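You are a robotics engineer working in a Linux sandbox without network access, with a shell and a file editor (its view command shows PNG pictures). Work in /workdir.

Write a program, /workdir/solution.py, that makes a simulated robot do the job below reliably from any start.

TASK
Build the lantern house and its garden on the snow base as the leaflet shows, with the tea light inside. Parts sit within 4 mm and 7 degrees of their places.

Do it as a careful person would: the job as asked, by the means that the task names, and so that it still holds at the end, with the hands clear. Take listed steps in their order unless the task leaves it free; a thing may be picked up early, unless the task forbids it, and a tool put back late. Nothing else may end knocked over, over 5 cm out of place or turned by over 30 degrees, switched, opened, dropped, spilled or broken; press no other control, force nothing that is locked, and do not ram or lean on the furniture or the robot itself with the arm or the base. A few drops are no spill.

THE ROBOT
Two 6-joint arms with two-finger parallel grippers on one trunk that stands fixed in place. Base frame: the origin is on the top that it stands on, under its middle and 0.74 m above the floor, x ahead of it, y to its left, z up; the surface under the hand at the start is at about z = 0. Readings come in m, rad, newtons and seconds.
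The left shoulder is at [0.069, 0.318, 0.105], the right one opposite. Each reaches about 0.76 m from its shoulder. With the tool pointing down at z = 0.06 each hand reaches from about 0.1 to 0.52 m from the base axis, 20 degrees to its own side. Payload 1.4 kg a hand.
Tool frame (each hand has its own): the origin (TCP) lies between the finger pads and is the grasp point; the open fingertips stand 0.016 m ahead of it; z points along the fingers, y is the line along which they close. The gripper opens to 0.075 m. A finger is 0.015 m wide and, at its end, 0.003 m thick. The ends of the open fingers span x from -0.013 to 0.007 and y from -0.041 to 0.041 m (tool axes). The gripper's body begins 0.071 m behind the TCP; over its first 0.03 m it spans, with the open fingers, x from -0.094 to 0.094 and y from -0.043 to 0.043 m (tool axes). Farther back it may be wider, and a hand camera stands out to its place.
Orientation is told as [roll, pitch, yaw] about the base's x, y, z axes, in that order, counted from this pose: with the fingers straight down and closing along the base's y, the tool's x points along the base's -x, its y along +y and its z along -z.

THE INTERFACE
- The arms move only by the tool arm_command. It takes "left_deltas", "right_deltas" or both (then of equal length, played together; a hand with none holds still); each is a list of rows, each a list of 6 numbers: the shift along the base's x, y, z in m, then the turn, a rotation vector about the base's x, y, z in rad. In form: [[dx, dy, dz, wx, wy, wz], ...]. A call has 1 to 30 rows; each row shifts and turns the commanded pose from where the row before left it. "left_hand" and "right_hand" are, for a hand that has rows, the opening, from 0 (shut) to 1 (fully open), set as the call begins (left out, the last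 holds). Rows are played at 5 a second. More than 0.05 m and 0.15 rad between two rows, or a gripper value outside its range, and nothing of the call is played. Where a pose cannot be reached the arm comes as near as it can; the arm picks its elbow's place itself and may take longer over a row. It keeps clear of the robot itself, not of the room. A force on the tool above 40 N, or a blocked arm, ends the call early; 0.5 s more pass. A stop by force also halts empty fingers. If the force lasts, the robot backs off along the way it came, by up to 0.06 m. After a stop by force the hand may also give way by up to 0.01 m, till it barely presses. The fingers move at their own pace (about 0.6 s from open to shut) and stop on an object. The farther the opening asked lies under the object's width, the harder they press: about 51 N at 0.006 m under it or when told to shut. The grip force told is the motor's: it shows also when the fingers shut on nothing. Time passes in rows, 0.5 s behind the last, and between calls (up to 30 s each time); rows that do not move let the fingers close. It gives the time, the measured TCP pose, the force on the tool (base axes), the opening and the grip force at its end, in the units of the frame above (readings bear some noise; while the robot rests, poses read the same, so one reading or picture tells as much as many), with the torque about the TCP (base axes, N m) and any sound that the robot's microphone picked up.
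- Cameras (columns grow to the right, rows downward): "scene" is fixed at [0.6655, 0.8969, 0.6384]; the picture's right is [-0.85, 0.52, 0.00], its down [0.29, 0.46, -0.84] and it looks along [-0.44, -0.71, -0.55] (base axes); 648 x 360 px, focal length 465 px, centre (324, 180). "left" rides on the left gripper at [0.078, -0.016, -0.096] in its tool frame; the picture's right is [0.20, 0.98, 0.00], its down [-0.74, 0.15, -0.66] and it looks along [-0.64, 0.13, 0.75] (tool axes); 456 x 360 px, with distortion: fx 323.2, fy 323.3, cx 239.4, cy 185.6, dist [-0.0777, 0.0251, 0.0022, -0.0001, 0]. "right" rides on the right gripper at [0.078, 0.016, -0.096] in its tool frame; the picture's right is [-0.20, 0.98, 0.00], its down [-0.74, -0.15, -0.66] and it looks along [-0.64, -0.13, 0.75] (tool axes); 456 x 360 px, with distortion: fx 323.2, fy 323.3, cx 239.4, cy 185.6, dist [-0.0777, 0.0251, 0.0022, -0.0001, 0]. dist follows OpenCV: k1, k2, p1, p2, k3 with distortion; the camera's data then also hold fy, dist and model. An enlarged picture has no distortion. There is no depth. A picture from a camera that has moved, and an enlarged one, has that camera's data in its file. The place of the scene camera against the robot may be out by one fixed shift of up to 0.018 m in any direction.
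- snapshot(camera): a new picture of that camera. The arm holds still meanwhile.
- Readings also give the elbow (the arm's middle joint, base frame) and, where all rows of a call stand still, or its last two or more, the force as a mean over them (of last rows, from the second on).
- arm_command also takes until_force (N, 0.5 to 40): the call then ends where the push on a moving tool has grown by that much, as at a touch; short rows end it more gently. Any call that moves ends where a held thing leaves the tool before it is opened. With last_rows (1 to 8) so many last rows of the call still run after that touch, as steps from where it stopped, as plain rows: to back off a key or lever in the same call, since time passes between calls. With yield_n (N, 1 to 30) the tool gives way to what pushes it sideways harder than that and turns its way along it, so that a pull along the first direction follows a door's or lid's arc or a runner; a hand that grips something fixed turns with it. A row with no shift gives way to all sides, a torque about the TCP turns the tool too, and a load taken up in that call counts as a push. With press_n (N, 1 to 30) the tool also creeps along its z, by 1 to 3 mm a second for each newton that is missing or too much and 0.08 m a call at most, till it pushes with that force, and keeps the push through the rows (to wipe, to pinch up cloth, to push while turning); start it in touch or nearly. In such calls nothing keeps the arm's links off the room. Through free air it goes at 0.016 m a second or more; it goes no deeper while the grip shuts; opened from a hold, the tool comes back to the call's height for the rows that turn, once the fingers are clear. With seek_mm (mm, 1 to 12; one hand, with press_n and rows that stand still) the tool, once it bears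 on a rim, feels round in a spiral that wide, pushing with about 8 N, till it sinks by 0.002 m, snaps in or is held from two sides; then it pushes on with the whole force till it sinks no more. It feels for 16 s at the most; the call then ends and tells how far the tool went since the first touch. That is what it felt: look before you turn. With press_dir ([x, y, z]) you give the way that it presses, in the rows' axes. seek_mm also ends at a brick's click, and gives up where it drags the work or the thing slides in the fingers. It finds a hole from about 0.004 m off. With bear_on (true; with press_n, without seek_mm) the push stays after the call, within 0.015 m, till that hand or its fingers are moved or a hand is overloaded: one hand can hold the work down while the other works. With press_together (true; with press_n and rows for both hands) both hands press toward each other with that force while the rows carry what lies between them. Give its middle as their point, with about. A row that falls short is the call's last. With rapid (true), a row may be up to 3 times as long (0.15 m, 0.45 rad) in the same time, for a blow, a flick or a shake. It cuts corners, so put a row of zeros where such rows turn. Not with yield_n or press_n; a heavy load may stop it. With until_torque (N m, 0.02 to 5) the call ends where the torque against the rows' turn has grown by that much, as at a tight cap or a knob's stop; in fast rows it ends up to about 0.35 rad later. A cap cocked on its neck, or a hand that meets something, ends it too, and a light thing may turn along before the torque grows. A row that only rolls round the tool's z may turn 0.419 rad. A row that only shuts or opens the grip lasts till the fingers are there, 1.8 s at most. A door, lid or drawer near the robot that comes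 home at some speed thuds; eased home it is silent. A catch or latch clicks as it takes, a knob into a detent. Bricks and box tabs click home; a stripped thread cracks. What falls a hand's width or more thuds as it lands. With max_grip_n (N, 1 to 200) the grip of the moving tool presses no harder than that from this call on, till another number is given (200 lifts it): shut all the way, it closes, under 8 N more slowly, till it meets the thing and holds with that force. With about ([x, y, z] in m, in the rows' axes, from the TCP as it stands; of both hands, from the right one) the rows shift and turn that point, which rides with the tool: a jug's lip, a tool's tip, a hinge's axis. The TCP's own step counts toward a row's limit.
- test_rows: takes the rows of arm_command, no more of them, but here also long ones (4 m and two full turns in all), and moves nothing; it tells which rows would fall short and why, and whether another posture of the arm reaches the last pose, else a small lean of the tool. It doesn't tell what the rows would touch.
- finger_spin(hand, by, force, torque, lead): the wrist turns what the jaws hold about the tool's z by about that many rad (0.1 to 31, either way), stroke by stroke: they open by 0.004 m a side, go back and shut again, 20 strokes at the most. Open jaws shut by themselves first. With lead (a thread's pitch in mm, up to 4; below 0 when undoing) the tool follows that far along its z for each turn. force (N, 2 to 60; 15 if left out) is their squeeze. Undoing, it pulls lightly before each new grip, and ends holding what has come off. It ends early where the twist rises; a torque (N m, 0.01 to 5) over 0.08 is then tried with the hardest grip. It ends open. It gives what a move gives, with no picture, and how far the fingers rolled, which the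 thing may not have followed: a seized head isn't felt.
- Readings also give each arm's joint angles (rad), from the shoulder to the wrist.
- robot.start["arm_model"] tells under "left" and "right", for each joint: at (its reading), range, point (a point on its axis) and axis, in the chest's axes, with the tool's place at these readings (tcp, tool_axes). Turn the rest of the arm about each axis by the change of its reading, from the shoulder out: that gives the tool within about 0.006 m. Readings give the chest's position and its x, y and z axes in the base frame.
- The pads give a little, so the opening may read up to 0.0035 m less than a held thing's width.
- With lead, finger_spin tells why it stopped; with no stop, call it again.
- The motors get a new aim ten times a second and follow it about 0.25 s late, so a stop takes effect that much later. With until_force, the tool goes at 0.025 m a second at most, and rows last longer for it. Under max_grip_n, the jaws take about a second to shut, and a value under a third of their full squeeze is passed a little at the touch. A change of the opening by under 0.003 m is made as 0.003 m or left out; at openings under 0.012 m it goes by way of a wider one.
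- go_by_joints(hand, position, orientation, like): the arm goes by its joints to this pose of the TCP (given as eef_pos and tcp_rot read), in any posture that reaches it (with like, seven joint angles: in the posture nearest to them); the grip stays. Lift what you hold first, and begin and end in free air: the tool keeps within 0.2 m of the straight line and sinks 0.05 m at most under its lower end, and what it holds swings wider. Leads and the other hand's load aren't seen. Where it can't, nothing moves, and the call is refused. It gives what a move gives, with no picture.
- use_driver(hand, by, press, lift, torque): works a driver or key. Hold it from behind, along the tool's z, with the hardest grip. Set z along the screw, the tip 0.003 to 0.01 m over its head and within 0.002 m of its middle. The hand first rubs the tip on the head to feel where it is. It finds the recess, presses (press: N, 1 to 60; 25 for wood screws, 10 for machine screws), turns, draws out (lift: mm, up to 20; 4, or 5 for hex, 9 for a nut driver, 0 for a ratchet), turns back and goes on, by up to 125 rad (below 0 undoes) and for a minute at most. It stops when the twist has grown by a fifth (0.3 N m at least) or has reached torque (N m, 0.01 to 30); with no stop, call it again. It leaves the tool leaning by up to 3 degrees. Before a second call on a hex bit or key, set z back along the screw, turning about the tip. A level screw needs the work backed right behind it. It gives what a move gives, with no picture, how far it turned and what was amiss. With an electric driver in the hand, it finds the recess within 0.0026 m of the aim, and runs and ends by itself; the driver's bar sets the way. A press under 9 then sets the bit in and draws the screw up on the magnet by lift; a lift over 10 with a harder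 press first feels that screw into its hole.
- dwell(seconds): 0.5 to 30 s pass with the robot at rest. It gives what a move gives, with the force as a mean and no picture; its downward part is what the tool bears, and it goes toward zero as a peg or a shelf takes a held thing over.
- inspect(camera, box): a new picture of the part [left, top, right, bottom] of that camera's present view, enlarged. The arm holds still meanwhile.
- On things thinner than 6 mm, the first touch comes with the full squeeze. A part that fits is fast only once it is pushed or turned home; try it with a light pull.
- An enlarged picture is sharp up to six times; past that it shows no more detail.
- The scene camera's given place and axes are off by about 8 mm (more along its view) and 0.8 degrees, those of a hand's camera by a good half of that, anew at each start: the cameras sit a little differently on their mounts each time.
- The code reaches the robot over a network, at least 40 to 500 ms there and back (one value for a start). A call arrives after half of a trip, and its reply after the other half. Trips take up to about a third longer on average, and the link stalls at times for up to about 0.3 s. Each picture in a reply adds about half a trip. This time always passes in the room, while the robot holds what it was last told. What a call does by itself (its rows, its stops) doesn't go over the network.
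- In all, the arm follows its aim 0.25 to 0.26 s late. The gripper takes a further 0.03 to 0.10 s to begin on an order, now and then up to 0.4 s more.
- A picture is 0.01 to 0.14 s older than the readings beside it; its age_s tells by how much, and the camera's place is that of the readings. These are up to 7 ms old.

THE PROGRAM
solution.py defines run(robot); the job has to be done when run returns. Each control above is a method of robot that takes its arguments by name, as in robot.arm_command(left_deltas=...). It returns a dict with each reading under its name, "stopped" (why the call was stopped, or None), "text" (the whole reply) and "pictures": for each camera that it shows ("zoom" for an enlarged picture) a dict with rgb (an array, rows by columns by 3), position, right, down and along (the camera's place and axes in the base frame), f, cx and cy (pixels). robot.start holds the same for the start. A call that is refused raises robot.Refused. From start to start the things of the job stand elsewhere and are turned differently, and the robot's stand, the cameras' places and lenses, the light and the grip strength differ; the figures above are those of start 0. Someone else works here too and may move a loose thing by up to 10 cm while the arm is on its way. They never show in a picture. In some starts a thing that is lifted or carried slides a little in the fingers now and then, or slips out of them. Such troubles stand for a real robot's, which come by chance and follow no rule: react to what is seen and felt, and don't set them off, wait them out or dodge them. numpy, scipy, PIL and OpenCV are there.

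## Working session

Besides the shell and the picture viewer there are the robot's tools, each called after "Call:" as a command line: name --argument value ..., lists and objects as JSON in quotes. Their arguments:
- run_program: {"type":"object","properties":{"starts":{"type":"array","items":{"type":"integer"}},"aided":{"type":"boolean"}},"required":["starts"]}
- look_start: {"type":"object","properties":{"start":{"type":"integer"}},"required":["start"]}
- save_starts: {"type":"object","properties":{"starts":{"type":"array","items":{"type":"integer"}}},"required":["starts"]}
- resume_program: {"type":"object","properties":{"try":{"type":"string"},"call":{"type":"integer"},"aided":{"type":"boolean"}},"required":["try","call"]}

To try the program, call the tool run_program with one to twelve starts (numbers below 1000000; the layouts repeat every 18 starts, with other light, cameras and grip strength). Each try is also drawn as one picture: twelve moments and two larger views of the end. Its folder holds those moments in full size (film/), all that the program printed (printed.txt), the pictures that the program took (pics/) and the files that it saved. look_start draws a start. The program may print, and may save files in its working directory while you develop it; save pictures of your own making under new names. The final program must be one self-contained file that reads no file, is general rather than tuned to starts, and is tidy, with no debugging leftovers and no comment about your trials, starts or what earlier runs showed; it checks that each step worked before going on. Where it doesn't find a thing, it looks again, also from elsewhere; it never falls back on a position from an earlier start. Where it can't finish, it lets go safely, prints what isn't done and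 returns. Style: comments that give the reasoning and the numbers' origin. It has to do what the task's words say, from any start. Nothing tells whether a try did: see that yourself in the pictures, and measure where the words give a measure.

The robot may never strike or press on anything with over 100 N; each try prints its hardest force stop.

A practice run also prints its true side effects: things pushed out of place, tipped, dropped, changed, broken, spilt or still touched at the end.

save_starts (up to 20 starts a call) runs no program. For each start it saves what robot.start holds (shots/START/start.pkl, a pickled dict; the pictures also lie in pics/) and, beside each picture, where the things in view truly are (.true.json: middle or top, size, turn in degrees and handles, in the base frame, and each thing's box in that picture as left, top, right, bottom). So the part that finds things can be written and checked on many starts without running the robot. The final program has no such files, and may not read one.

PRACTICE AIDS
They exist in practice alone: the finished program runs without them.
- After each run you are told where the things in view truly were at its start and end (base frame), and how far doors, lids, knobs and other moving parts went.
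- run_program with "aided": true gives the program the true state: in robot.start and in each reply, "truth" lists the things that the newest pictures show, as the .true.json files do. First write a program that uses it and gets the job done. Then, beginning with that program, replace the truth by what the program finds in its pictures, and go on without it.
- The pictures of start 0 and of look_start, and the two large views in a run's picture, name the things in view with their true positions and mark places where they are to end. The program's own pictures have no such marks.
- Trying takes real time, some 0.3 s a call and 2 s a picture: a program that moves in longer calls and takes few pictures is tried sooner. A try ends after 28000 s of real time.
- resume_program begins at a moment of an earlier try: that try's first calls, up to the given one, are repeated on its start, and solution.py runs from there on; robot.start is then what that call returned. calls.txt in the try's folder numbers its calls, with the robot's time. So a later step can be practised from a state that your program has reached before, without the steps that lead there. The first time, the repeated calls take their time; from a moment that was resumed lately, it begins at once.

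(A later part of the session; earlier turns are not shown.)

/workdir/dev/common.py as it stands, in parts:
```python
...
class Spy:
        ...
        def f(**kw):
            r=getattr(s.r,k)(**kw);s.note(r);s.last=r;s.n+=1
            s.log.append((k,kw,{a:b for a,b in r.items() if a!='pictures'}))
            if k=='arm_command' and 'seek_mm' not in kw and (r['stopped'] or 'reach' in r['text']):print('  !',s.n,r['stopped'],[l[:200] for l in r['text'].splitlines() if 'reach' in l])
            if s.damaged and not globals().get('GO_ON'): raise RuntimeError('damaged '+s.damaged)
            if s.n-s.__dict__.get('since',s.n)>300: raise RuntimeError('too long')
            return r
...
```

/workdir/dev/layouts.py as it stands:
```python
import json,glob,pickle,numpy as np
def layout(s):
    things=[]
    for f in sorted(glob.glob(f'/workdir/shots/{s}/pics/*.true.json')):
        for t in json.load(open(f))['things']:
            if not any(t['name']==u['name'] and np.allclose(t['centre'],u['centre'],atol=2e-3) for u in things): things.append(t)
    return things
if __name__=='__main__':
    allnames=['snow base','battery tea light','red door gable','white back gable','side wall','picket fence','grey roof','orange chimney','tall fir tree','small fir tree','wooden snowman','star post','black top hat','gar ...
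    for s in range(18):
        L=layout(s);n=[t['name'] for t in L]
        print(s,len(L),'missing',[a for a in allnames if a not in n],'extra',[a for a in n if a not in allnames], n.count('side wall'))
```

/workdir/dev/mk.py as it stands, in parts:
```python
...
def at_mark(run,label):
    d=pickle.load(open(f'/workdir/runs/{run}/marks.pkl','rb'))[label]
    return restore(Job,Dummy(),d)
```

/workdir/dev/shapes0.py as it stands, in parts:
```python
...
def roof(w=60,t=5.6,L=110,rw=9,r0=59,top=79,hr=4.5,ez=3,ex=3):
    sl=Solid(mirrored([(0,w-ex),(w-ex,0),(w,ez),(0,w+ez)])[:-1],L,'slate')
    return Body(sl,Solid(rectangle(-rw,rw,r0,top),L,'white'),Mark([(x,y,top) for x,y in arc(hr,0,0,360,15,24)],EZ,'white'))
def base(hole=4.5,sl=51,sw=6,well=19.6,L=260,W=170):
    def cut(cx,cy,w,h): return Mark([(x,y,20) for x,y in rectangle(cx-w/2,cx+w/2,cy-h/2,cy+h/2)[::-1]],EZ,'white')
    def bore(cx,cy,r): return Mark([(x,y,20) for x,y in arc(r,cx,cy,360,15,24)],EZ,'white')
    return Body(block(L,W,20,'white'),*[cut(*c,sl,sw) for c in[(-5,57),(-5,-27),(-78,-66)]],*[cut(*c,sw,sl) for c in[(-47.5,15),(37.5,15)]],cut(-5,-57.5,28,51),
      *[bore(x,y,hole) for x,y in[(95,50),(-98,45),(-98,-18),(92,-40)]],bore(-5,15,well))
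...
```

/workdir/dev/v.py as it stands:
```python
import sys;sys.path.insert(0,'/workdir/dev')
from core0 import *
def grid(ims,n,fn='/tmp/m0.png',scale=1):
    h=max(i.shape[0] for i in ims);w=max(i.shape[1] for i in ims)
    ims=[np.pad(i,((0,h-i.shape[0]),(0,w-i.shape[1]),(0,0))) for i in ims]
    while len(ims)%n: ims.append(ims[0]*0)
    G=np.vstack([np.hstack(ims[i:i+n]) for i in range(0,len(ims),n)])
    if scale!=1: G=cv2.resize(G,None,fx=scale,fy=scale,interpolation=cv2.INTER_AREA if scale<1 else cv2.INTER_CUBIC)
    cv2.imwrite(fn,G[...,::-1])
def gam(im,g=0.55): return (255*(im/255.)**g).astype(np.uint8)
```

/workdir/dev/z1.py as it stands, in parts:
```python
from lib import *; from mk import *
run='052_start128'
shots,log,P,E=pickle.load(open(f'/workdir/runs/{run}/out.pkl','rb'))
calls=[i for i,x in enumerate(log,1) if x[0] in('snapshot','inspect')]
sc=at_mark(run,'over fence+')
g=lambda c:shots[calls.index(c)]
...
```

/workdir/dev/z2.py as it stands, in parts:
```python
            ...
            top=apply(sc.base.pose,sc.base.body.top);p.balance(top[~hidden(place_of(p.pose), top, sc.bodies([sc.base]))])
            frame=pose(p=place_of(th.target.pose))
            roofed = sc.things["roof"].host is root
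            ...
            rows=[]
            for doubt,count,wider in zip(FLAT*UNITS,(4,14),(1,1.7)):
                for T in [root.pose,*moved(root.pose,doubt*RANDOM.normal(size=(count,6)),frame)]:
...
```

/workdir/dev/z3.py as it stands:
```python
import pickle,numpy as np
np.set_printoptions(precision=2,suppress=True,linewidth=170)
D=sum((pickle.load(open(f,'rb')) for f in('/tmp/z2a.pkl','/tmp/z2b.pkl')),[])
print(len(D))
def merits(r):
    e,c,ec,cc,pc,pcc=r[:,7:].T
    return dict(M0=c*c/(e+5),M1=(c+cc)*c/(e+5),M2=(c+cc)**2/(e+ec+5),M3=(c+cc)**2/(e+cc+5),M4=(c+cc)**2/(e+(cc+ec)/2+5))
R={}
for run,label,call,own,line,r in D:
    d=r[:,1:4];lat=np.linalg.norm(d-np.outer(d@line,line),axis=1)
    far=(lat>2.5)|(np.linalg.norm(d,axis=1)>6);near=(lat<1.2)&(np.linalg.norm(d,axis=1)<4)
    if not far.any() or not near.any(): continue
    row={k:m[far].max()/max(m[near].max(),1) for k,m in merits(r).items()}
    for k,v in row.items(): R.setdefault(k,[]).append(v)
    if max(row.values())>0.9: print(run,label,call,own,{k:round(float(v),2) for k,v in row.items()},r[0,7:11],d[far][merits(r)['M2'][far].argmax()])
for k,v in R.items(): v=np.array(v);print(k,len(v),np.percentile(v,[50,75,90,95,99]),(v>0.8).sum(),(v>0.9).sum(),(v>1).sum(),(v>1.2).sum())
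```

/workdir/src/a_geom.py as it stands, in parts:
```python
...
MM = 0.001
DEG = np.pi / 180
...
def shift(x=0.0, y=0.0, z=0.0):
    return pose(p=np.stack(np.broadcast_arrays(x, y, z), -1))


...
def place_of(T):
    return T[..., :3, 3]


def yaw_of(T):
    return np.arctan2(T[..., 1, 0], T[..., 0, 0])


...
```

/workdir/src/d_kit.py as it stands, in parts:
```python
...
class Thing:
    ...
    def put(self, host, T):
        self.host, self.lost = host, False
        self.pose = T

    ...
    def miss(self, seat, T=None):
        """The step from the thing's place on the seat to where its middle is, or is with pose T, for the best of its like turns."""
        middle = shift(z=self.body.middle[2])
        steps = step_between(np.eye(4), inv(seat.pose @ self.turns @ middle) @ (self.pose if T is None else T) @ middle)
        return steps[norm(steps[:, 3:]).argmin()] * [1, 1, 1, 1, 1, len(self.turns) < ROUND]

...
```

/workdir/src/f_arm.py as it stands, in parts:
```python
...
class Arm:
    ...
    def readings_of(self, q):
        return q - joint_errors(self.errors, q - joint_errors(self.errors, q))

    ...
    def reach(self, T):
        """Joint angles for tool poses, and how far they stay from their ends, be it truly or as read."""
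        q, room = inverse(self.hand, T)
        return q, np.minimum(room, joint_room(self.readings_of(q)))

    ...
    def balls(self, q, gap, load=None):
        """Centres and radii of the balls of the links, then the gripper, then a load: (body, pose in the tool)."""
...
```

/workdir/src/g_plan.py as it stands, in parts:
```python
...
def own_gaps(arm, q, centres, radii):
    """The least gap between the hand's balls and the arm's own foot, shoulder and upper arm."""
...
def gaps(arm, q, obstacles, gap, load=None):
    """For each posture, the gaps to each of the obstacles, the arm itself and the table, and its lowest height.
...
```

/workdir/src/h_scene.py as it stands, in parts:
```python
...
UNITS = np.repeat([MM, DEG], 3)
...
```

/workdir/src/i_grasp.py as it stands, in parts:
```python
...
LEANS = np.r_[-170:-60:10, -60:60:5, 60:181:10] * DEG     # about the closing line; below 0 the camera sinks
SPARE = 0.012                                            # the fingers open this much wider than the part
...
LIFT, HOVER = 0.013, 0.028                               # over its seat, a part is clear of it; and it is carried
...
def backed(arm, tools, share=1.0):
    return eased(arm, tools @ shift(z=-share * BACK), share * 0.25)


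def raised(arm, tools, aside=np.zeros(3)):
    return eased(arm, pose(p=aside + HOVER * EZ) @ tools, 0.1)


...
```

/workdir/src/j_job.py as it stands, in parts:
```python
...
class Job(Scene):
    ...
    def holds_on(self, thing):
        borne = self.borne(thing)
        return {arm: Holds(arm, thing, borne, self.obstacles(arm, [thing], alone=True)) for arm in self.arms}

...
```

```bash
cd /workdir/dev; cat ../src/f_arm.py; cat ../src/g_plan.py
```

```text
# ---------------------------------------------------------------- an arm as it truly stands
# The motors read each joint a few degrees off, shoulder and elbow sag with reach, and the camera sits a little off
# its mount. These fourteen errors are fitted to pictures of the fingers and of the base.

USUAL_ERRORS = np.r_[np.zeros(6), 0.04, 0.03, np.zeros(6)]
ERROR_SPREAD = np.r_[[2.2 * DEG] * 6, 0.015, 0.015, [4 * MM] * 3, [0.4 * DEG] * 3]
PLAY = np.r_[[0.6 * MM] * 3, [0.15 * DEG] * 3]           # what such a fit leaves unexplained at the camera


def camera_pose(data):
    return pose(rot(rotvec(np.stack([data["right"], data["down"], data["along"]], 1))), data["position"])


def joint_errors(errors, q):
    """True joint angles less their readings."""
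    elbow, wrist = (x[..., None] for x in hand_reach(q))
    return errors[:6] + (elbow + wrist) * errors[6] * np.eye(6)[1] + wrist * errors[7] * np.eye(6)[2]


class Sighting:
    """Where a camera saw the base from joint readings q or, without q, its own fingers."""

    def __init__(self, arm, picture, fit, q=None):
        self.arm, self.q, self.seen = arm, q, inv(picture.pose) @ fit.pose
        play = np.diag(PLAY ** 2) * (0.01 if q is None else 1)
        spread = np.linalg.inv(fit.information + np.diag(ERROR_SPREAD[8:] ** -2) / 100) + play
        self.weight = np.linalg.inv(np.linalg.cholesky(spread))

    def miss(self, errors, base):
        mount = self.arm.nominal_mount @ stepped(np.eye(4), errors[8:])
        tool = base if self.q is None else forward(self.arm.hand, self.q + joint_errors(errors, self.q))
        return self.weight @ step_between(np.eye(4), inv(tool @ mount) @ base @ inv(self.seen))


def calibrate(arms, sightings, base):
    """Fit the arms' errors to the sightings. Gives the pose of the base, which lies flat on the table."""
    def misses(x):
        errors = {arm: USUAL_ERRORS + ERROR_SPREAD * e for arm, e in zip(arms, x[3:].reshape(len(arms), -1))}
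        T = standing(x[0] / 100, x[1] / 100, 0, x[2] / 30)
        each = [s.miss(errors[s.arm], T) for s in sightings]
        return np.concatenate([x[3:]] + [miss / (1 + miss @ miss / 40) ** 0.25 for miss in each])

    first = np.r_[100 * base[:2, 3], 30 * yaw_of(base), *[(arm.errors - USUAL_ERRORS) / ERROR_SPREAD for arm in arms]]
    x = least_squares(misses, first, xtol=1e-4, ftol=1e-4).x
    for arm, e in zip(arms, x[3:].reshape(len(arms), -1)):
        arm.errors = USUAL_ERRORS + ERROR_SPREAD * e
    return standing(x[0] / 100, x[1] / 100, 0, x[2] / 30)


def rocking(poses, point, angles):
    """The tool pose(s), rocked about one point of the tool by these angles (mrad) in ever other directions.

    Friction holds each joint up to 6 mrad short of its command. Rocking keeps all of them moving, and as it dies away
    it leaves them about in the middle of that band."""
    phases = 2.4 * np.arange(len(angles))
    turns = np.array(angles)[:, None] / 1000 * np.stack([np.cos(phases), np.sin(phases), 0.6 * np.cos(1.3 * phases)], 1)
    return stepped(poses @ pose(p=point), np.c_[0 * turns, turns]) @ pose(p=-point)


class Trouble(Exception):
    """A step did not work out."""


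class Arm:
    """One arm. Poses and joint angles are the true ones, as far as they are known, unless they are called readings."""

    def __init__(self, robot, hand):
        self.robot, self.hand = robot, hand
        self.errors, self.doubt = USUAL_ERRORS, 0.025     # doubt: how far the hand may be from where it is thought
        self.load, self.load_width, self.slipped = None, 0, False
        self.trail = []                                   # recent postures: the way into a tight spot is also a way out
        self.refused = []                                 # postures that the robot found too near its own body
        self.read(robot.start)
        self.command, self.trim = self.reading, np.zeros(6)
        self.lens = Lens(robot.start["pictures"][hand])
        self.nominal_mount = inv(self.reading) @ camera_pose(robot.start["pictures"][hand])

    def read(self, reply):
        R = Rotation.from_euler("xyz", reply[self.hand + "_tcp_rot"]).as_matrix()
        self.reading = pose(R, reply[self.hand + "_eef_pos"]) @ FINGERS_DOWN
        self.gap, self.force = reply[self.hand + "_finger_gap"], np.array(reply[self.hand + "_wrist_force"])

    def joints_at(self, reading):
        q = inverse(self.hand, reading)[0]
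        return q + joint_errors(self.errors, q)

    def readings_of(self, q):
        return q - joint_errors(self.errors, q - joint_errors(self.errors, q))

    @property
    def q(self):
        return self.joints_at(self.reading)

    @property
    def pose(self):
        return forward(self.hand, self.q)

    @property
    def mount(self):
        return self.nominal_mount @ stepped(np.eye(4), self.errors[8:])

    def reach(self, T):
        """Joint angles for tool poses, and how far they stay from their ends, be it truly or as read."""
        q, room = inverse(self.hand, T)
        return q, np.minimum(room, joint_room(self.readings_of(q)))

    def send(self, commands, **options):
        """Play the commanded poses, which are readings. The robot takes rows to four decimals, so each row makes up for
        the rounding of the one before."""
        rows, passed = [], []
        for goal in commands:
            for command in line(self.command, goal, 0.045, 0.14):
                rows.append(step_between(self.command, command).round(4).tolist())
                self.command = stepped(self.command, rows[-1])
                passed.append(command)
        for first in range(0, len(rows), 30):
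            reply = self.robot.arm_command(**{self.hand + "_deltas": rows[first:first + 30]}, **options)
            self.read(reply)
            short = re.search(r"out of reach.*\(row (\d+): ([^;)]*)", reply["text"])
            if short and "body" in short[2]:
                self.refused.append(self.joints_at(passed[first + int(short[1]) - 1]))
            if reply["stopped"] or "out of reach" in reply["text"]:
                self.command, self.slipped = self.reading, "left the tool" in reply["text"]
                raise Trouble(f"the {self.hand} arm stopped: {reply['stopped'] or 'a pose was out of reach'}")

    def play(self, path, rest=1):
        """Go through the joint angles, one row for each, and stand still for `rest` rows.

        Near its own body the robot bends rows without a word and counts on from there. In free air that shows as a miss
        beyond what sag and friction leave."""
        self.trim, self.trail = np.zeros(6), [*self.trail, *path[::3]][-20:]
        self.send(forward(self.hand, self.readings_of(np.array([*path] + [path[-1]] * rest))))
        if rest and not alike(self.command, self.reading, 7 * MM, 1.5 * DEG):
            print("  resync", (step_between(self.command, self.reading) / UNITS).round(1))
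            self.command = self.reading

    def aim(self, T):
        """The reading(s) at which the tool has pose(s) T."""
        return forward(self.hand, self.readings_of(inverse(self.hand, T)[0]))

    def follow(self, poses, stride=0.008):
        """Move the tool straight to the first of the poses, and on through the others, one row for each."""
        commands = stepped(self.aim(np.array(poses)), self.trim)
        self.send([*line(self.command, commands[0], stride, 5 * stride), *commands[1:]])

    def settle(self, T, point, within):
        """Ask again, allowing for what is missing, till this point of the tool is where it should be. Gives the miss.

        The hand sags by 3 mm at most; with twice that, something is in its way."""
        for _ in range(4):
            self.follow(rocking(T, point, (18, 15, 12, 9, 6, 3, 0, 0)))
            miss = norm(apply(T, point[None]) - apply(self.pose, point[None]))[0]
            if not within < miss < 6 * MM:
                break
            self.trim += 0.7 * step_between(self.reading, self.aim(T))
        return miss

    def downward(self, point):
        """How the command has to move, for each metre that it sinks, so that this point of the tool pushes straight down.

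        The three big joints are equally stiff springs (80 N m a radian), and they give more readily one way than another."""
        levers = (apply(forward(self.hand, self.q + 1e-4 * np.eye(6)[:3]), point[None]) - apply(self.pose, point[None]))[:, 0]
        give = levers[:, 2] @ levers
        return -give / give[2]

    def set_gap(self, gap, rows=2, **options):
        self.send([self.command] * rows, **{self.hand + "_hand": float(np.clip(gap / FULL_GAP, 0, 1))}, **options)

    def blind(self, gap, lens):
        """The pixels that the gripper covers."""
        return lens.cover([apply(inv(self.mount), lump) for lump in gripper_lumps(gap)], round(lens.focal[0] / 160))

    def look(self, middle=None, radius=None):
        """A picture. If what lies within a radius about a place would fill less than half of it, that part enlarged."""
        size, half = self.lens.size, np.inf
        if radius:
            seen = apply(inv(self.pose @ self.mount), middle[None])[0]
            half = max(self.lens.focal[1] * radius / seen[2], size[1] / 12)
        if half < size[1] / 3:
            centre = np.clip(self.lens.pixels(seen), half, size - half)
            box = np.r_[centre - half, centre + half].astype(int).tolist()
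            shot = Shot(self, self.robot.inspect(camera=self.hand, box=box)["pictures"]["zoom"])
        else:
            shot = Shot(self, self.robot.snapshot(camera=self.hand)["pictures"][self.hand])
        self.reading = shot.reading
        return shot

    def cargo(self):
        return self.load and (self.load.body, self.load.on_host)

    def holds(self, width):
        """The pads give by up to 3.5 mm."""
        return max(width - 5 * MM, 0.7 * MM) < self.gap < width + 3 * MM

    def balls(self, q, gap, load=None):
        """Centres and radii of the balls of the links, then the gripper, then a load: (body, pose in the tool)."""
        in_tool = tool_balls(self.hand, gap)
        if load:
            skin = load[0].skin[::len(load[0].skin) // 250 + 1, 0]
            in_tool = np.vstack([in_tool, np.insert(apply(load[1], skin), 3, 0, 1)])
        groups = LINK_BALLS + (in_tool,)
        centres = [apply(T, balls[:, :3]) for T, balls in zip(link_frames(self.hand, q), groups)]
        return np.concatenate(centres, -2), np.concatenate([balls[:, 3] for balls in groups])

    def lumps(self):
        centres, radii = self.balls(self.q, self.gap)
        cube = np.stack(combinations(*[[-0.8, 0.8]] * 3), 1)
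        return list(centres[:LINK_COUNT, None] + radii[:LINK_COUNT, None, None] * cube)

    def as_obstacles(self, margin, q=None):
        centres, radii = self.balls(self.q if q is None else q, self.gap)
        return [(Balls(centres[k], radii[k]), np.eye(4), margin) for k in (slice(LINK_COUNT), slice(LINK_COUNT, None))]


class Shot(Picture):
    """A picture from a hand's camera."""

    def __init__(self, arm, data):
        super().__init__(data, None)
        self.arm, self.gap = arm, arm.gap
        self.reading = camera_pose(data) @ inv(arm.nominal_mount)
        self.locate()

    def locate(self):
        self.q = self.arm.joints_at(self.reading)
        self.pose = forward(self.arm.hand, self.q) @ self.arm.mount
        self.blind = self.arm.blind(self.gap, self.lens)

    def sight_fingers(self):
        """The camera may sit up to 9 mm off, which is more than a finger's thickness, so the fit starts from many places."""
        fingers, tool = finger_lines(self.gap), forward(self.arm.hand, self.q)
        self.blind = 0 * self.blind
        starts = self.pose @ shift(*combinations(*[np.linspace(-7, 7, 5) * MM] * 2)) @ inv(self.pose) @ tool
        fits = [Fit(fingers, tool, [self], ERROR_SPREAD[8:], self.pose, (10, 8, 5, 3, 3), start=T) for T in starts]
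        fit = max(fits, key=lambda fit: fit.count)
        return [Sighting(self.arm, self, fit)] if fit.support > 0.4 else []


# ---------------------------------------------------------------- keeping clear

CEILING = 0.125                                          # no loose thing is taller, so a hand above it is safe from moved ones
TRAVEL_GAP = 0.02
JOINT_LEVER = np.array([0.35, 0.4, 0.3, 0.2, 0.18, 0.1])  # about how far the hand moves with a radian of each joint
# The foot, shoulder and upper arm are as big as test_rows shows the robot to take them.
FOOT = Body(block(70, 204, 57), rod(43, 0, 105))
SHOULDER_RADIUS, UPPER_ARM_RADIUS = 0.047, 0.038
MAST = Body(rod(50, 0, 90), rod(42, 0, 700, at=spot(0, 0, 60) @ turn(1, -0.29)))
WALL = Body(block(2400, 400, 1200))
STAND = Body(block(420, 190, 50))
# The cameras cannot look behind the robot, where walls and shelves may stand; the arms stay out of there.
UNSEEN = [(WALL, spot(-430, 0, 0, 90), 0)] + [(WALL, spot(x, s * y, 0), 0) for s in (1, -1) for x, y in ((-1190, 640), (0, 960))]


def foot_pose(hand):
    return pose(p=arm_foot(hand) * LEVEL)


def own_gaps(arm, q, centres, radii):
    """The least gap between the hand's balls and the arm's own foot, shoulder and upper arm."""
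    hand, radii = centres[:, LINK_COUNT - 3:], radii[LINK_COUNT - 3:]
    upper = apply(inv(link_frames(arm.hand, q)[0]), hand)
    from_axis = upper - np.clip(upper[..., 2:], 0, UPPER_ARM) * EZ
    apart = np.minimum(norm(upper) - SHOULDER_RADIUS, norm(from_axis) - UPPER_ARM_RADIUS) - radii
    return np.minimum(clearance(hand, radii, [(FOOT, foot_pose(arm.hand), 0)]), apart.min(1))


def gaps(arm, q, obstacles, gap, load=None):
    """For each posture, the gaps to each of the obstacles, the arm itself and the table, and its lowest height.

    The robot keeps clear of itself by its readings. Mostly it lets the hand go 2 mm nearer than these shapes say, but at
    the fingertips it may want up to 10 mm more; so the margin grows with each posture that it has refused."""
    centres, radii = arm.balls(q, gap, load)
    low = (centres[..., 2] - radii)[:, 2:].min(1)         # the first two balls belong to the shoulder
    own = own_gaps(arm, q, centres, radii)
    near = own < 0.035
    if near.any():
        readings = arm.readings_of(q[near])
        own[near] = np.minimum(own[near], own_gaps(arm, readings, *arm.balls(readings, gap)) + (2 - 4 * len(arm.refused[:3])) * MM)
    refused = [norm((q - each) * JOINT_LEVER) - 0.02 for each in arm.refused]
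    return np.column_stack([clearances(centres, radii, obstacles), own, low + 5 * MM, *refused]), low


def dense(corners, spacing=0.006):
    """Postures close together on the straight lines between these."""
    lengths = np.r_[0, np.cumsum(norm(np.diff(corners, axis=0) * JOINT_LEVER))]
    at = np.linspace(0, lengths[-1], int(lengths[-1] / spacing) + 2)
    return np.stack([np.interp(at, lengths, joint) for joint in np.transpose(corners)], 1)


def paced(hand, path, strides=0.04):
    """Rows along a dense path that move the hand by `strides` at most, and less at its start and end."""
    T = forward(hand, path)
    steps = step_between(T[:-1], T[1:])
    lengths = np.maximum(norm(steps[:, :3]), 0.3 * norm(steps[:, 3:])) + 1e-9
    gone = np.cumsum(lengths)
    strides = np.minimum(strides, 0.008 + 0.5 * np.minimum(gone, gone[-1] - gone))
    rows = np.r_[0, np.cumsum(lengths / strides)]
    at = np.linspace(0, rows[-1], int(rows[-1]) + 2)[1:]
    return np.stack([np.interp(at, rows, joint) for joint in path.T], 1)


def lifted(arm, q, count):
    """Postures above this one. The wrist cannot point straight down high up, so they also lean outward and draw in."""
    T = forward(arm.hand, q)
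    out = unit((place_of(T) - arm_foot(arm.hand)) * LEVEL)
    rise, lean, draw = RANDOM.uniform([0.015, -0.3, -0.3], [0.2, 1, 1], (count, 3)).T
    lean, draw = (np.maximum(x, 0)[:, None] * rise[:, None] for x in (lean, draw))
    q, room = arm.reach(stepped(T, np.c_[rise[:, None] * EZ - draw * out, 5 * lean * np.cross(out, EZ)]))
    return q[room > 0.03]


def route(arm, start, goal, obstacles, gap, load=None):
    """Rows of joint angles from start to goal, or None.

    Away from both ends they keep a wide gap and stay high; where that finds no way, a smaller `share` of both will do."""
    ends = np.array([start, goal])
    end_poses, (end_gaps, end_lows) = forward(arm.hand, ends), gaps(arm, ends, obstacles, gap, load)
    end_gaps = np.minimum(end_gaps, np.maximum(end_gaps.min(1, keepdims=True), 4 * MM))[:, None]
    least_room = min(0.03, joint_room(ends).min() - 0.01)

    def leeway(q):
        """The gap at each posture, or -1 where it is too small or the hand too low."""
        apart = step_between(end_poses[:, None], forward(arm.hand, q))
        turned_by = 0.05 * norm(apart[..., 3:])
        gain = 0.1 * share * (norm(apart[..., :3]) + turned_by)[..., None]
        needed = (np.minimum(end_gaps, share * end_gaps) - 2 * MM + gain).min(0)
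        floor = (end_lows[:, None] - 0.012 + share * (1.2 * norm(apart[..., :2]) + turned_by)).min(0)
        have, low = gaps(arm, q, obstacles, gap, load)
        free = (have >= np.minimum(needed, TRAVEL_GAP)).all(1) & (low >= np.minimum(floor, CEILING)) & (joint_room(q) > least_room)
        return np.where(free, np.maximum(have.min(1), 0), -1)

    for spread, share in ((0.1, 0.85), (0.3, 0.7), (0.2, 0.55), (0.6, 0.55), (0.3, 0.4), (0.2, 0.25)):
        above = np.vstack([ends, lifted(arm, start, 50), lifted(arm, goal, 50), *arm.trail])
        a, b = RANDOM.choice(above, (2, 100))
        nodes = np.vstack([above[2:], a + RANDOM.random((100, 1)) * (b - a) + RANDOM.normal(0, spread, (100, 6))])
        nodes = np.vstack([ends, nodes[leeway(nodes) >= 0]])
        lengths, checked = cdist(nodes * JOINT_LEVER, nodes * JOINT_LEVER) + 0.01, np.zeros((len(nodes),) * 2, bool)
        for _ in range(120):
            following = dijkstra(lengths, indices=1, return_predecessors=True)[1]
            chain = [0]
            while following[chain[-1]] >= 0:
                chain.append(following[chain[-1]])
            if chain[-1] != 1:
                break
            for i, j in zip(chain, chain[1:]):
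                blocked = [] if checked[i, j] else leeway(dense(nodes[[i, j]], 0.012)) < 0
                if any(blocked):
                    lengths[i, j] = lengths[j, i] = np.inf
                    near = i if blocked.argmax() <= blocked[::-1].argmax() else j
                    lengths[near, ~checked[near]] *= 1.25     # other ways from beside an obstacle are likely to meet it too
                    lengths[:, near] = lengths[near]
                    break
                checked[i, j] = checked[j, i] = True
            else:
                path = dense(nodes[chain])
                return paced(arm.hand, path, np.clip(1.2 * leeway(path)[1:], 0.01, 0.04))


# ---------------------------------------------------------------- where to look from

def views(arm, points, obstacles, distances):
    """Free postures above the ceiling that look at some of the points, and which points each of them shows.

    Near the arm's foot few views are within its reach, so the most promising of many are shaken about and sifted again."""
    least, most = [-np.pi, -np.pi, 0.1, distances[0], 0, -0.2], [np.pi, np.pi, 1.15, distances[1], 0.35, 0.2]
    draws, targets = RANDOM.uniform(least, most, (30000, 6)), RANDOM.choice(points, 30000)
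    for keep in (500, 800):
        azimuth, roll, tilt, distance, up, aside = draws.T
        cameras = (pose(p=targets) @ turn(2, azimuth) @ turn(1, np.pi - tilt) @ turn(2, roll)
                   @ shift(z=-distance) @ turn(0, -up) @ turn(1, aside))
        q, room = arm.reach(cameras @ inv(arm.mount))
        best = np.argsort(-np.minimum(room, 0.1), kind="stable")[:keep]
        again = RANDOM.choice(best, 15000)
        draws, targets = np.clip(RANDOM.normal(draws[again], [0.25, 0.25, 0.15, 0.03, 0.1, 0.1]), least, most), targets[again]
    q, cameras = (x[best[room[best] > 0.1]] for x in (q, cameras))
    have, low = gaps(arm, q, obstacles, arm.gap, arm.cargo())
    free = (have.min(1) > TRAVEL_GAP) & (low > CEILING + arm.doubt)
    q, seen = q[free], apply(inv(cameras[free]), points)
    margin = cv2.dilate(np.pad(arm.blind(arm.gap, arm.lens)[1:-1, 1:-1], 1, constant_values=1), np.ones((21, 21), np.uint8))
    return q, (sample(margin, arm.lens.pixels(seen), outside=1) < 0.01) & (norm(seen) < 1.5 * distances[1])


def viewpoints(arm, points, distances, obstacles, screens):
    """Such postures, which points each shows past the screens, and the lines from the points to the cameras."""
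    q, shown = (x[:200] for x in views(arm, points, obstacles, distances))
    eyes = place_of(forward(arm.hand, q) @ arm.mount)
    covered = hidden(np.repeat(eyes, len(points), 0), np.tile(points, (len(eyes), 1)), [*screens, (MAST, np.eye(4), 0)])
    return q, shown & ~covered.reshape(shown.shape), eyes - points.mean(0)
```

```bash
cd /workdir/dev; cat > z4.py <<'E'
from lib import *; from mk import *
for l in ('fence','over fence+','over fence++'):
    sc=at_mark('052_start128',l);f=sc.things['fence'];a=sc.arms[0];print(l,a.refused,a.gap)
    if f.host in sc.arms: f.host.load=None
    f.put(sc.things['rack'],f.spares[0].pose)
    H=sc.holds_on(f)[a];T=f.home.pose;tools=T@H.tools;ob=H.obstacles
    names=['mast','foot','u0','u1','u2','u3','u4','oa','og','wall']+[t.name for t in sc.things.values() if t.placed and t is not f]+['own','low']
    ok=np.isfinite(H.prices)&(H.widths==0.005)[:,None];k=np.nonzero(ok)
    res=[]
    for way in (lambda x:x,lambda x:shift(z=LIFT)@x,lambda x:raised(a,x),lambda x:backed(a,x,.5),lambda x:backed(a,x)):
        q,room=a.reach(way(tools[k]));have,low=gaps(a,q,ob,0.005+SPARE);res.append((room,have))
    room=np.min([r[0] for r in res],0);have=np.min([r[1] for r in res],0)
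    sc_=np.where(room>0.04,have.min(1),-1)
    for i in np.argsort(-sc_)[:6]: print('  ',k[0][i]//len(LEANS),round(LEANS[k[0][i]%len(LEANS)]/DEG),k[1][i],round(room[i],2),[(names[j] if j<len(names) else j,round(have[i,j]/MM,1)) for j in np.argsort(have[i])[:3]])
    print('  star',sc.things['star'].miss(sc.things['star'].home)/UNITS,'roof',sc.roof.miss(sc.roof.home)/UNITS)
E
OMP_NUM_THREADS=1 python z4.py
```

```text
fence [] 0.0479
   0 -25 0 0.34 [('own', 4.4), ('star', 4.5), ('roof', 6.2)]
   0 -35 0 0.28 [('own', 4.2), ('star', 4.4), ('base', 11.6)]
   0 -30 0 0.32 [('star', 4.0), ('own', 4.4), ('roof', 10.8)]
   1 -30 0 0.39 [('own', 2.3), ('star', 3.1), ('roof', 4.1)]
   1 -35 0 0.36 [('own', 1.8), ('star', 3.3), ('roof', 7.8)]
   2 -45 0 0.31 [('own', 1.5), ('star', 2.6), ('roof', 7.2)]
  star [-0. -0.  0.  0.  0.  0.] roof [ 0.8026 -0.2714  0.6336 -0.2042  0.0554  0.0057]
over fence+ [] 0.0042
   0 -25 0 0.38 [('star', 4.5), ('own', 4.8), ('roof', 6.2)]
   0 -35 0 0.35 [('own', 4.4), ('star', 4.4), ('base', 11.6)]
   0 -30 0 0.37 [('star', 4.0), ('own', 4.6), ('roof', 10.8)]
   1 -30 0 0.43 [('star', 3.1), ('own', 4.0), ('roof', 4.1)]
   1 -35 0 0.41 [('own', 3.0), ('star', 3.3), ('roof', 7.8)]
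   2 -45 0 0.32 [('star', 2.6), ('own', 2.7), ('roof', 7.2)]
  star [ 0. -0. -0.  0.  0.  0.] roof [ 0.8026 -0.2714  0.6336 -0.2042  0.0554  0.0057]
over fence++ [] 0.0042
   0 -20 0 0.39 [('roof', 1.0), ('own', 2.2), ('star', 3.6)]
   0 -25 0 0.4 [('own', 0.7), ('star', 4.5), ('roof', 6.2)]
   1 -45 0 0.3 [('own', 0.3), ('star', 3.4), ('roof', 10.6)]
   0 -30 0 0.39 [('own', 0.3), ('star', 4.0), ('roof', 10.8)]
   1 -30 0 0.44 [('own', -0.0), ('star', 3.1), ('roof', 4.1)]
   0 -35 0 0.37 [('own', -0.1), ('star', 4.4), ('base', 11.6)]
  star [-0. -0. -0.  0.  0.  0.] roof [ 0.8026 -0.2714  0.6336 -0.2042  0.0554  0.0057]
```

```bash
cd /workdir/dev; cat layouts.py | head -30; ls ../shots | tr '\n' ' '; cat > z5.py <<'E'
from lib import *; from mk import *
import glob
for run in sorted(os.path.basename(os.path.dirname(p)) for p in glob.glob('/workdir/runs/*/marks.pkl')):
    if int(run.split('start')[1])%18 not in (0,2,11,5,13): continue
    try: sc=at_mark(run,'fence')
    except Exception as e: continue
    f=sc.things['fence'];out=[]
    for a in sc.arms:
        H=sc.holds_on(f)[a];T=f.home.pose;tools=T@H.tools;ob=H.obstacles
        ok=np.isfinite(H.prices)&(H.widths==0.005)[:,None];k=np.nonzero(ok);res=[]
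        for way in (lambda x:x,lambda x:shift(z=LIFT)@x,lambda x:raised(a,x),lambda x:backed(a,x,.5),lambda x:backed(a,x)):
            q,room=a.reach(way(tools[k]));have,low=gaps(a,q,ob,0.005+SPARE);r=a.readings_of(q)
            res.append((room,have[:,:-2].min(1),own_gaps(a,q,*a.balls(q,0.017)),own_gaps(a,r,*a.balls(r,0.017))+2*MM))
        room,oth,ot,orr=np.min(res,0);v=np.where((room>0.04)&(oth>2*MM),np.minimum(ot,orr),-1);i=v.argmax()
        out.append((a.hand,round(ot[i]/MM,1),round(orr[i]/MM,1)) if v[i]>-1 else None)
    print(run,int(run.split('start')[1])%18,place_of(sc.base.pose).round(3),round(yaw_of(sc.base.pose)/DEG),out)
E
OMP_NUM_THREADS=1 python z5.py 2>&1 | sed 's/np.float64//g' | cut -c1-150
```

```text
import json,glob,pickle,numpy as np
def layout(s):
    things=[]
    for f in sorted(glob.glob(f'/workdir/shots/{s}/pics/*.true.json')):
        for t in json.load(open(f))['things']:
            if not any(t['name']==u['name'] and np.allclose(t['centre'],u['centre'],atol=2e-3) for u in things): things.append(t)
    return things
if __name__=='__main__':
    allnames=['snow base','battery tea light','red door gable','white back gable','side wall','picket fence','grey roof','orange chimney','tall fir tree','small fir tree','wooden snowman','star post','black top hat','garden block','wall block','lantern house leaflet']
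    for s in range(18):
        L=layout(s);n=[t['name'] for t in L]
        print(s,len(L),'missing',[a for a in allnames if a not in n],'extra',[a for a in n if a not in allnames], n.count('side wall'))
0 1 10 11 12 13 14 15 16 17 2 3 4 5 6 7 8 9 033_start20 2 [ 0.33   0.297 -0.002] -42 [('left', 11.8, 5.6), None]
035_start38 2 [ 0.326  0.299 -0.   ] -42 [('left', 10.4, 4.6), None]
035_start49 13 [0.302 0.211 0.   ] -133 [('left', 40.0, 42.0), None]
037_start65 11 [ 0.302  0.339 -0.   ] -38 [('left', 19.6, 19.3), None]
037_start67 13 [0.302 0.21  0.001] -133 [('left', 40.0, 42.0), None]
038_start65 11 [ 0.303  0.34  -0.   ] -38 [('left', 19.4, 21.7), None]
039_start54 0 [0.289 0.322 0.001] 131 [('left', 40.0, 42.0), None]
039_start85 13 [0.303 0.21  0.   ] -133 [('left', 40.0, 42.0), None]
040_start101 11 [ 0.303  0.34  -0.001] -38 [('left', 19.8, 19.2), None]
040_start54 0 [ 0.292  0.321 -0.   ] 131 [('left', 40.0, 42.0), None]
040_start92 2 [ 0.328  0.297 -0.001] -42 [('left', 10.8, 5.0), None]
040_start95 5 [ 0.32   0.184 -0.   ] -134 [('left', 40.0, 42.0), None]
048_start121 13 [0.302 0.214 0.001] -133 [('left', 40.0, 42.0), None]
052_start126 0 [0.292 0.321 0.   ] 131 [('left', 40.0, 42.0), None]
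052_start128 2 [ 0.327  0.298 -0.001] -42 [('left', 10.6, 4.4), None]
052_start131 5 [0.324 0.18  0.002] -134 [('left', 40.0, 42.0), None]
052_start137 11 [ 0.305  0.34  -0.001] -39 [('left', 21.6, 20.8), None]
052_start139 13 [0.302 0.213 0.   ] -133 [('left', 40.0, 42.0), None]
```

```bash
cd /workdir/runs; for f in 0{37,39,40,48,52}_*/log.txt; do awk -v f=$f '/# mark/{m=$3" "$4} /fused/{ if($NF>=2.8) print f, m, NR, $0}' $f; done | cut -c1-170
```

```text
040_start95/log.txt over white 196    fused [ 1.4  0.8  2.1  0.5 -0.4 -0.1] [ 0.9  2.6 -1.  -0.3  0.1  0.2] 3.3
040_start99/log.txt star 395 441    fused [-0.2 -4.1  2.4 -2.3 -0.1 -0. ] [ 0.6 -1.1 -0.9 -0.6 -0.4 -0.1] 3.6
048_start111/log.txt roof 207 224    fused [-0.1 -1.2  1.9 -0.9  0.4 -0.3] [ 0.5 -3.6  0.9 -2.3 -0.2  0.4] 3.0
048_start111/log.txt over star 471    fused [-1.  -2.7  0.8 -2.1  0.9  0.3] [ 0.6 -1.6 -1.  -0.1  0.5 -0.2] 3.8
048_start112/log.txt over red 171    fused [-0.7  3.9 -2.9  1.7  2.5 -1.5] [-6.7 -2.   3.  -1.5  2.2 -2. ] 5.2
048_start112/log.txt over red 179    fused [-0.4  2.2  0.4  0.4  2.5 -1.7] [-5.6 -1.9  3.3 -1.6  1.2 -2.2] 4.4
048_start112/log.txt over red 191    fused [-0.4  3.1  1.6  0.5  2.5 -1.8] [-5.7 -1.9  3.4 -1.6  1.2 -2.4] 4.7
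048_start112/log.txt over red 202    fused [-2.7  0.4  2.  -0.6  2.4 -2. ] [-3.7 -1.4  2.4 -0.9  0.3 -1.5] 3.0
048_start112/log.txt over red 249    fused [-1.   4.8  0.1  1.6  2.6 -1.6] [-3.7 -1.6  1.3 -1.2  0.7 -2.4] 4.5
048_start114/log.txt roof 222 233    fused [-2.8 -0.6  1.5  0.2 -0.6  0.2] [-1.9  1.8 -1.2 -0.5 -0.   0.7] 4.1
052_start126/log.txt white gable 185    fused [ 3.4 -3.2 -5.9 -1.3 -1.6 -0. ] [ 0.6  1.3 -1.3 -0.3 -0.1 -0.4] 4.0
052_start128/log.txt over fence 529    fused [ 8.5 -4.3 -5.7  0.6  0.3  0.6] [ 1.8  0.6  0.1  1.5 -0.4  0.4] 6.3
052_start128/log.txt over fence 536    fused [ 5.7 -3.  -2.4  0.5 -0.2  0.7] [ 1.5  0.4  0.5  1.4 -0.3  0.6] 5.1
052_start128/log.txt over fence 546    fused [ 3.7 -1.6 -0.3  0.5 -0.4  0.7] [ 1.2 -0.6  1.3  1.3 -0.4  0.5] 5.0
052_start128/log.txt over fence 560    fused [ 2.3 -0.8  1.1  0.7 -0.   0.7] [ 1.  -0.8  1.5  1.6 -0.5  0.3] 4.9
052_start128/log.txt over fence 572    fused [ 4.3 -1.8 -0.8 -0.3  0.2  0.3] [ 0.1 -2.2  2.1 -0.4  0.6  1.1] 4.1
052_start128/log.txt over fence 579    fused [ 4.5  1.2  3.2  0.8 -0.5  1.1] [-0.9 -3.   1.7  1.7 -0.6  0.5] 3.2
052_start128/log.txt over fence 592    fused [ 6.1 -0.6  1.5  0.6 -0.5  0.9] [-0.6 -2.3  1.3  1.4 -0.4  0.4] 2.8
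052_start128/log.txt over fence 612    fused [-0.6 -2.4  3.1  1.2 -0.7 -0.2] [ 3.4  1.7 -1.   0.2 -0.2 -0.1] 2.9
052_start131/log.txt over star 435    fused [-1.1 -2.7  0.6 -1.4  0.9 -0. ] [ 0.8 -0.6 -0.6 -0.4  0.7 -0.3] 2.9awk: fatal: cannot open file `037_*/log.txt' for reading: No such file or directory
awk: fatal: cannot open file `039_*/log.txt' for reading: No such file or directory
```

```bash
cd /workdir/dev; sed -e 's/^            frame=pose(p=place_of(th.target.pose))/            if th.name not in F: continue\n            root=host=th;frame=pose(p=place_of(th.pose))/' -e 's/zip(FLAT\*UNITS,(4,14),(1,1.7))/zip(np.array(SIDELONG)*UNITS,(4,14),(1,1.7))/' z2.py > z2p.py; export OMP_NUM_THREADS=1; (timeout 560 python z2p.py /tmp/z2c.pkl $(ls ../runs | grep -E "^052_|040_start9") > /tmp/z2a.txt 2>&1 &); timeout 560 python z2p.py /tmp/z2d.pkl $(ls ../runs | grep -E "^048_|040_start(1|5)") 2>&1 | tail -5; sleep 20; cat /tmp/z2a.txt; sed -e 's/z2a/z2c/;s/z2b/z2d/' -e 's/far=(lat>2.5)|(np.linalg.norm(d,axis=1)>6)/far=(lat>2)|(np.linalg.norm(d,axis=1)>5)/' -e 's/>0.9: print/>1.05: print/' z3.py > z3p.py; python z3p.py | cut -c1-190
```

```text
374
040_start90 over tea light 77 True {'M0': 1.12, 'M1': 1.2, 'M2': 1.26, 'M3': 1.23, 'M4': 1.24} [73. 50. 13.  2.] [ 1.21 -0.94  5.2 ]
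040_start92 over left wall 104 True {'M0': 1.62, 'M1': 1.55, 'M2': 1.41, 'M3': 1.45, 'M4': 1.43} [128.  83.  62.  30.] [-6.52  7.68 -6.47]
040_start92 over right wall 134 True {'M0': 1.25, 'M1': 1.23, 'M2': 1.16, 'M3': 1.19, 'M4': 1.17} [131.  94.  62.  29.] [-5.5   8.74 -4.18]
040_start92 over chimney 274 False {'M0': 1.16, 'M1': 1.2, 'M2': 1.24, 'M3': 1.22, 'M4': 1.23} [105.  49.  21.   0.] [-0.01 -0.3   2.31]
040_start95 over red gable 167 True {'M0': 0.97, 'M1': 1.02, 'M2': 1.09, 'M3': 1.06, 'M4': 1.08} [141.  53.  45.  20.] [1.01 1.82 1.01]
040_start95 over hat 530 True {'M0': 0.79, 'M1': 0.87, 'M2': 1.08, 'M3': 0.96, 'M4': 1.02} [31. 26. 26.  9.] [ 2.31  2.61 -0.91]
040_start99 over white gable 222 True {'M0': 1.13, 'M1': 1.11, 'M2': 1.09, 'M3': 1.09, 'M4': 1.09} [126.  97.  38.  22.] [-0.54  2.06 -1.33]
052_start126 over tall tree 348 True {'M0': 0.67, 'M1': 0.92, 'M2': 1.03, 'M3': 1.07, 'M4': 1.05} [84. 64.  0.  0.] [ 1.13 -1.63 -6.38]
052_start131 over left wall 109 True {'M0': 1.15, 'M1': 0.84, 'M2': 0.97, 'M3': 0.92, 'M4': 0.95} [129.  71.  63.  30.] [ 7.27 -2.93  0.14]
052_start131 over star 393 True {'M0': 1.42, 'M1': 1.42, 'M2': 1.4, 'M3': 1.42, 'M4': 1.41} [88. 75.  3.  0.] [ 2.29  3.45 -2.4 ]
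040_start54 over left wall 101 True {'M0': 1.23, 'M1': 0.9, 'M2': 0.99, 'M3': 0.91, 'M4': 0.96} [128.  69.  63.  33.] [-0.98  1.73 -3.08]
040_start54 over red gable 163 True {'M0': 1.3, 'M1': 1.21, 'M2': 1.16, 'M3': 1.16, 'M4': 1.16} [116.  48.  36.  25.] [ 3.71  0.97 -3.52]
040_start54 over chimney 299 True {'M0': 1.16, 'M1': 1.23, 'M2': 1.25, 'M3': 1.24, 'M4': 1.24} [23. 20.  4.  3.] [-1.14 -0.37 -6.09]
040_start54 over small tree 363 True {'M0': 1.14, 'M1': 1.14, 'M2': 1.11, 'M3': 1.13, 'M4': 1.12} [104.  59.  27.  13.] [0.1  3.33 3.83]
040_start54 over hat 497 True {'M0': 0.53, 'M1': 0.75, 'M2': 1.23, 'M3': 0.92, 'M4': 1.09} [31. 28. 26.  5.] [-0.41 -0.31  4.21]
048_start109 over tall tree 299 True {'M0': 0.71, 'M1': 1.01, 'M2': 1.09, 'M3': 1.2, 'M4': 1.14} [79. 55.  0.  0.] [-3.4  -2.64 -5.71]
048_start111 over tea light 69 True {'M0': 1.07, 'M1': 1.07, 'M2': 1.1, 'M3': 1.07, 'M4': 1.09} [71. 49. 13.  7.] [ 1.56 -1.48  7.1 ]
048_start111 over star 399 True {'M0': 1.15, 'M1': 1.14, 'M2': 1.17, 'M3': 1.14, 'M4': 1.15} [85. 69.  5.  3.] [0.83 4.03 4.5 ]
048_start111 over hat 607 False {'M0': 1.35, 'M1': 1.24, 'M2': 0.98, 'M3': 1.07, 'M4': 1.02} [80. 31. 47. 27.] [ 7.38 -2.58  6.96]
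048_start112 over left wall 144 True {'M0': 1.15, 'M1': 1.22, 'M2': 1.27, 'M3': 1.23, 'M4': 1.25} [127.  61.  62.  42.] [ 2.08  2.03 -0.29]
048_start112 over white gable 354 True {'M0': 1.18, 'M1': 1.15, 'M2': 1.14, 'M3': 1.13, 'M4': 1.14} [87. 71. 32. 23.] [-0.08  1.38 -1.52]
048_start114 over red gable 179 True {'M0': 1.15, 'M1': 0.9, 'M2': 0.85, 'M3': 0.82, 'M4': 0.84} [113.  58.  31.  20.] [-5.47  1.22 -4.4 ]
048_start114 over fence 458 True {'M0': 1.19, 'M1': 1.06, 'M2': 1.01, 'M3': 1.06, 'M4': 1.03} [85. 61. 45. 36.] [-3.   -4.14 -2.49]
048_start115 over red gable 164 True {'M0': 1.7, 'M1': 1.48, 'M2': 1.36, 'M3': 1.34, 'M4': 1.35} [163.  44.  49.  22.] [0.88 6.36 1.69]
048_start121 over left wall 111 True {'M0': 1.14, 'M1': 1.18, 'M2': 1.2, 'M3': 1.16, 'M4': 1.18} [124.  62.  61.  32.] [ 6.8  -3.31  4.85]
048_start121 over star 380 True {'M0': 1.11, 'M1': 1.14, 'M2': 1.16, 'M3': 1.16, 'M4': 1.16} [85. 56.  4.  1.] [2.24 3.81 2.22]
048_start121 over fence 439 True {'M0': 1.3, 'M1': 1.26, 'M2': 1.19, 'M3': 1.18, 'M4': 1.18} [92. 66. 67. 42.] [-3.8   3.75 -1.46]
048_start121 over fence 440 False {'M0': 1.04, 'M1': 1.06, 'M2': 1.09, 'M3': 1.06, 'M4': 1.08} [228. 148. 135.  68.] [-0.88 -1.08 -4.53]
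M0 372 [0.44 0.64 0.94 1.12 1.31] 48 39 29 8
M1 372 [0.45 0.64 0.92 1.06 1.24] 54 40 28 11
M2 372 [0.47 0.67 0.98 1.09 1.26] 60 49 32 8
M3 372 [0.48 0.68 0.96 1.07 1.23] 61 47 30 8
M4 372 [0.47 0.67 0.97 1.08 1.25] 61 47 31 7
```

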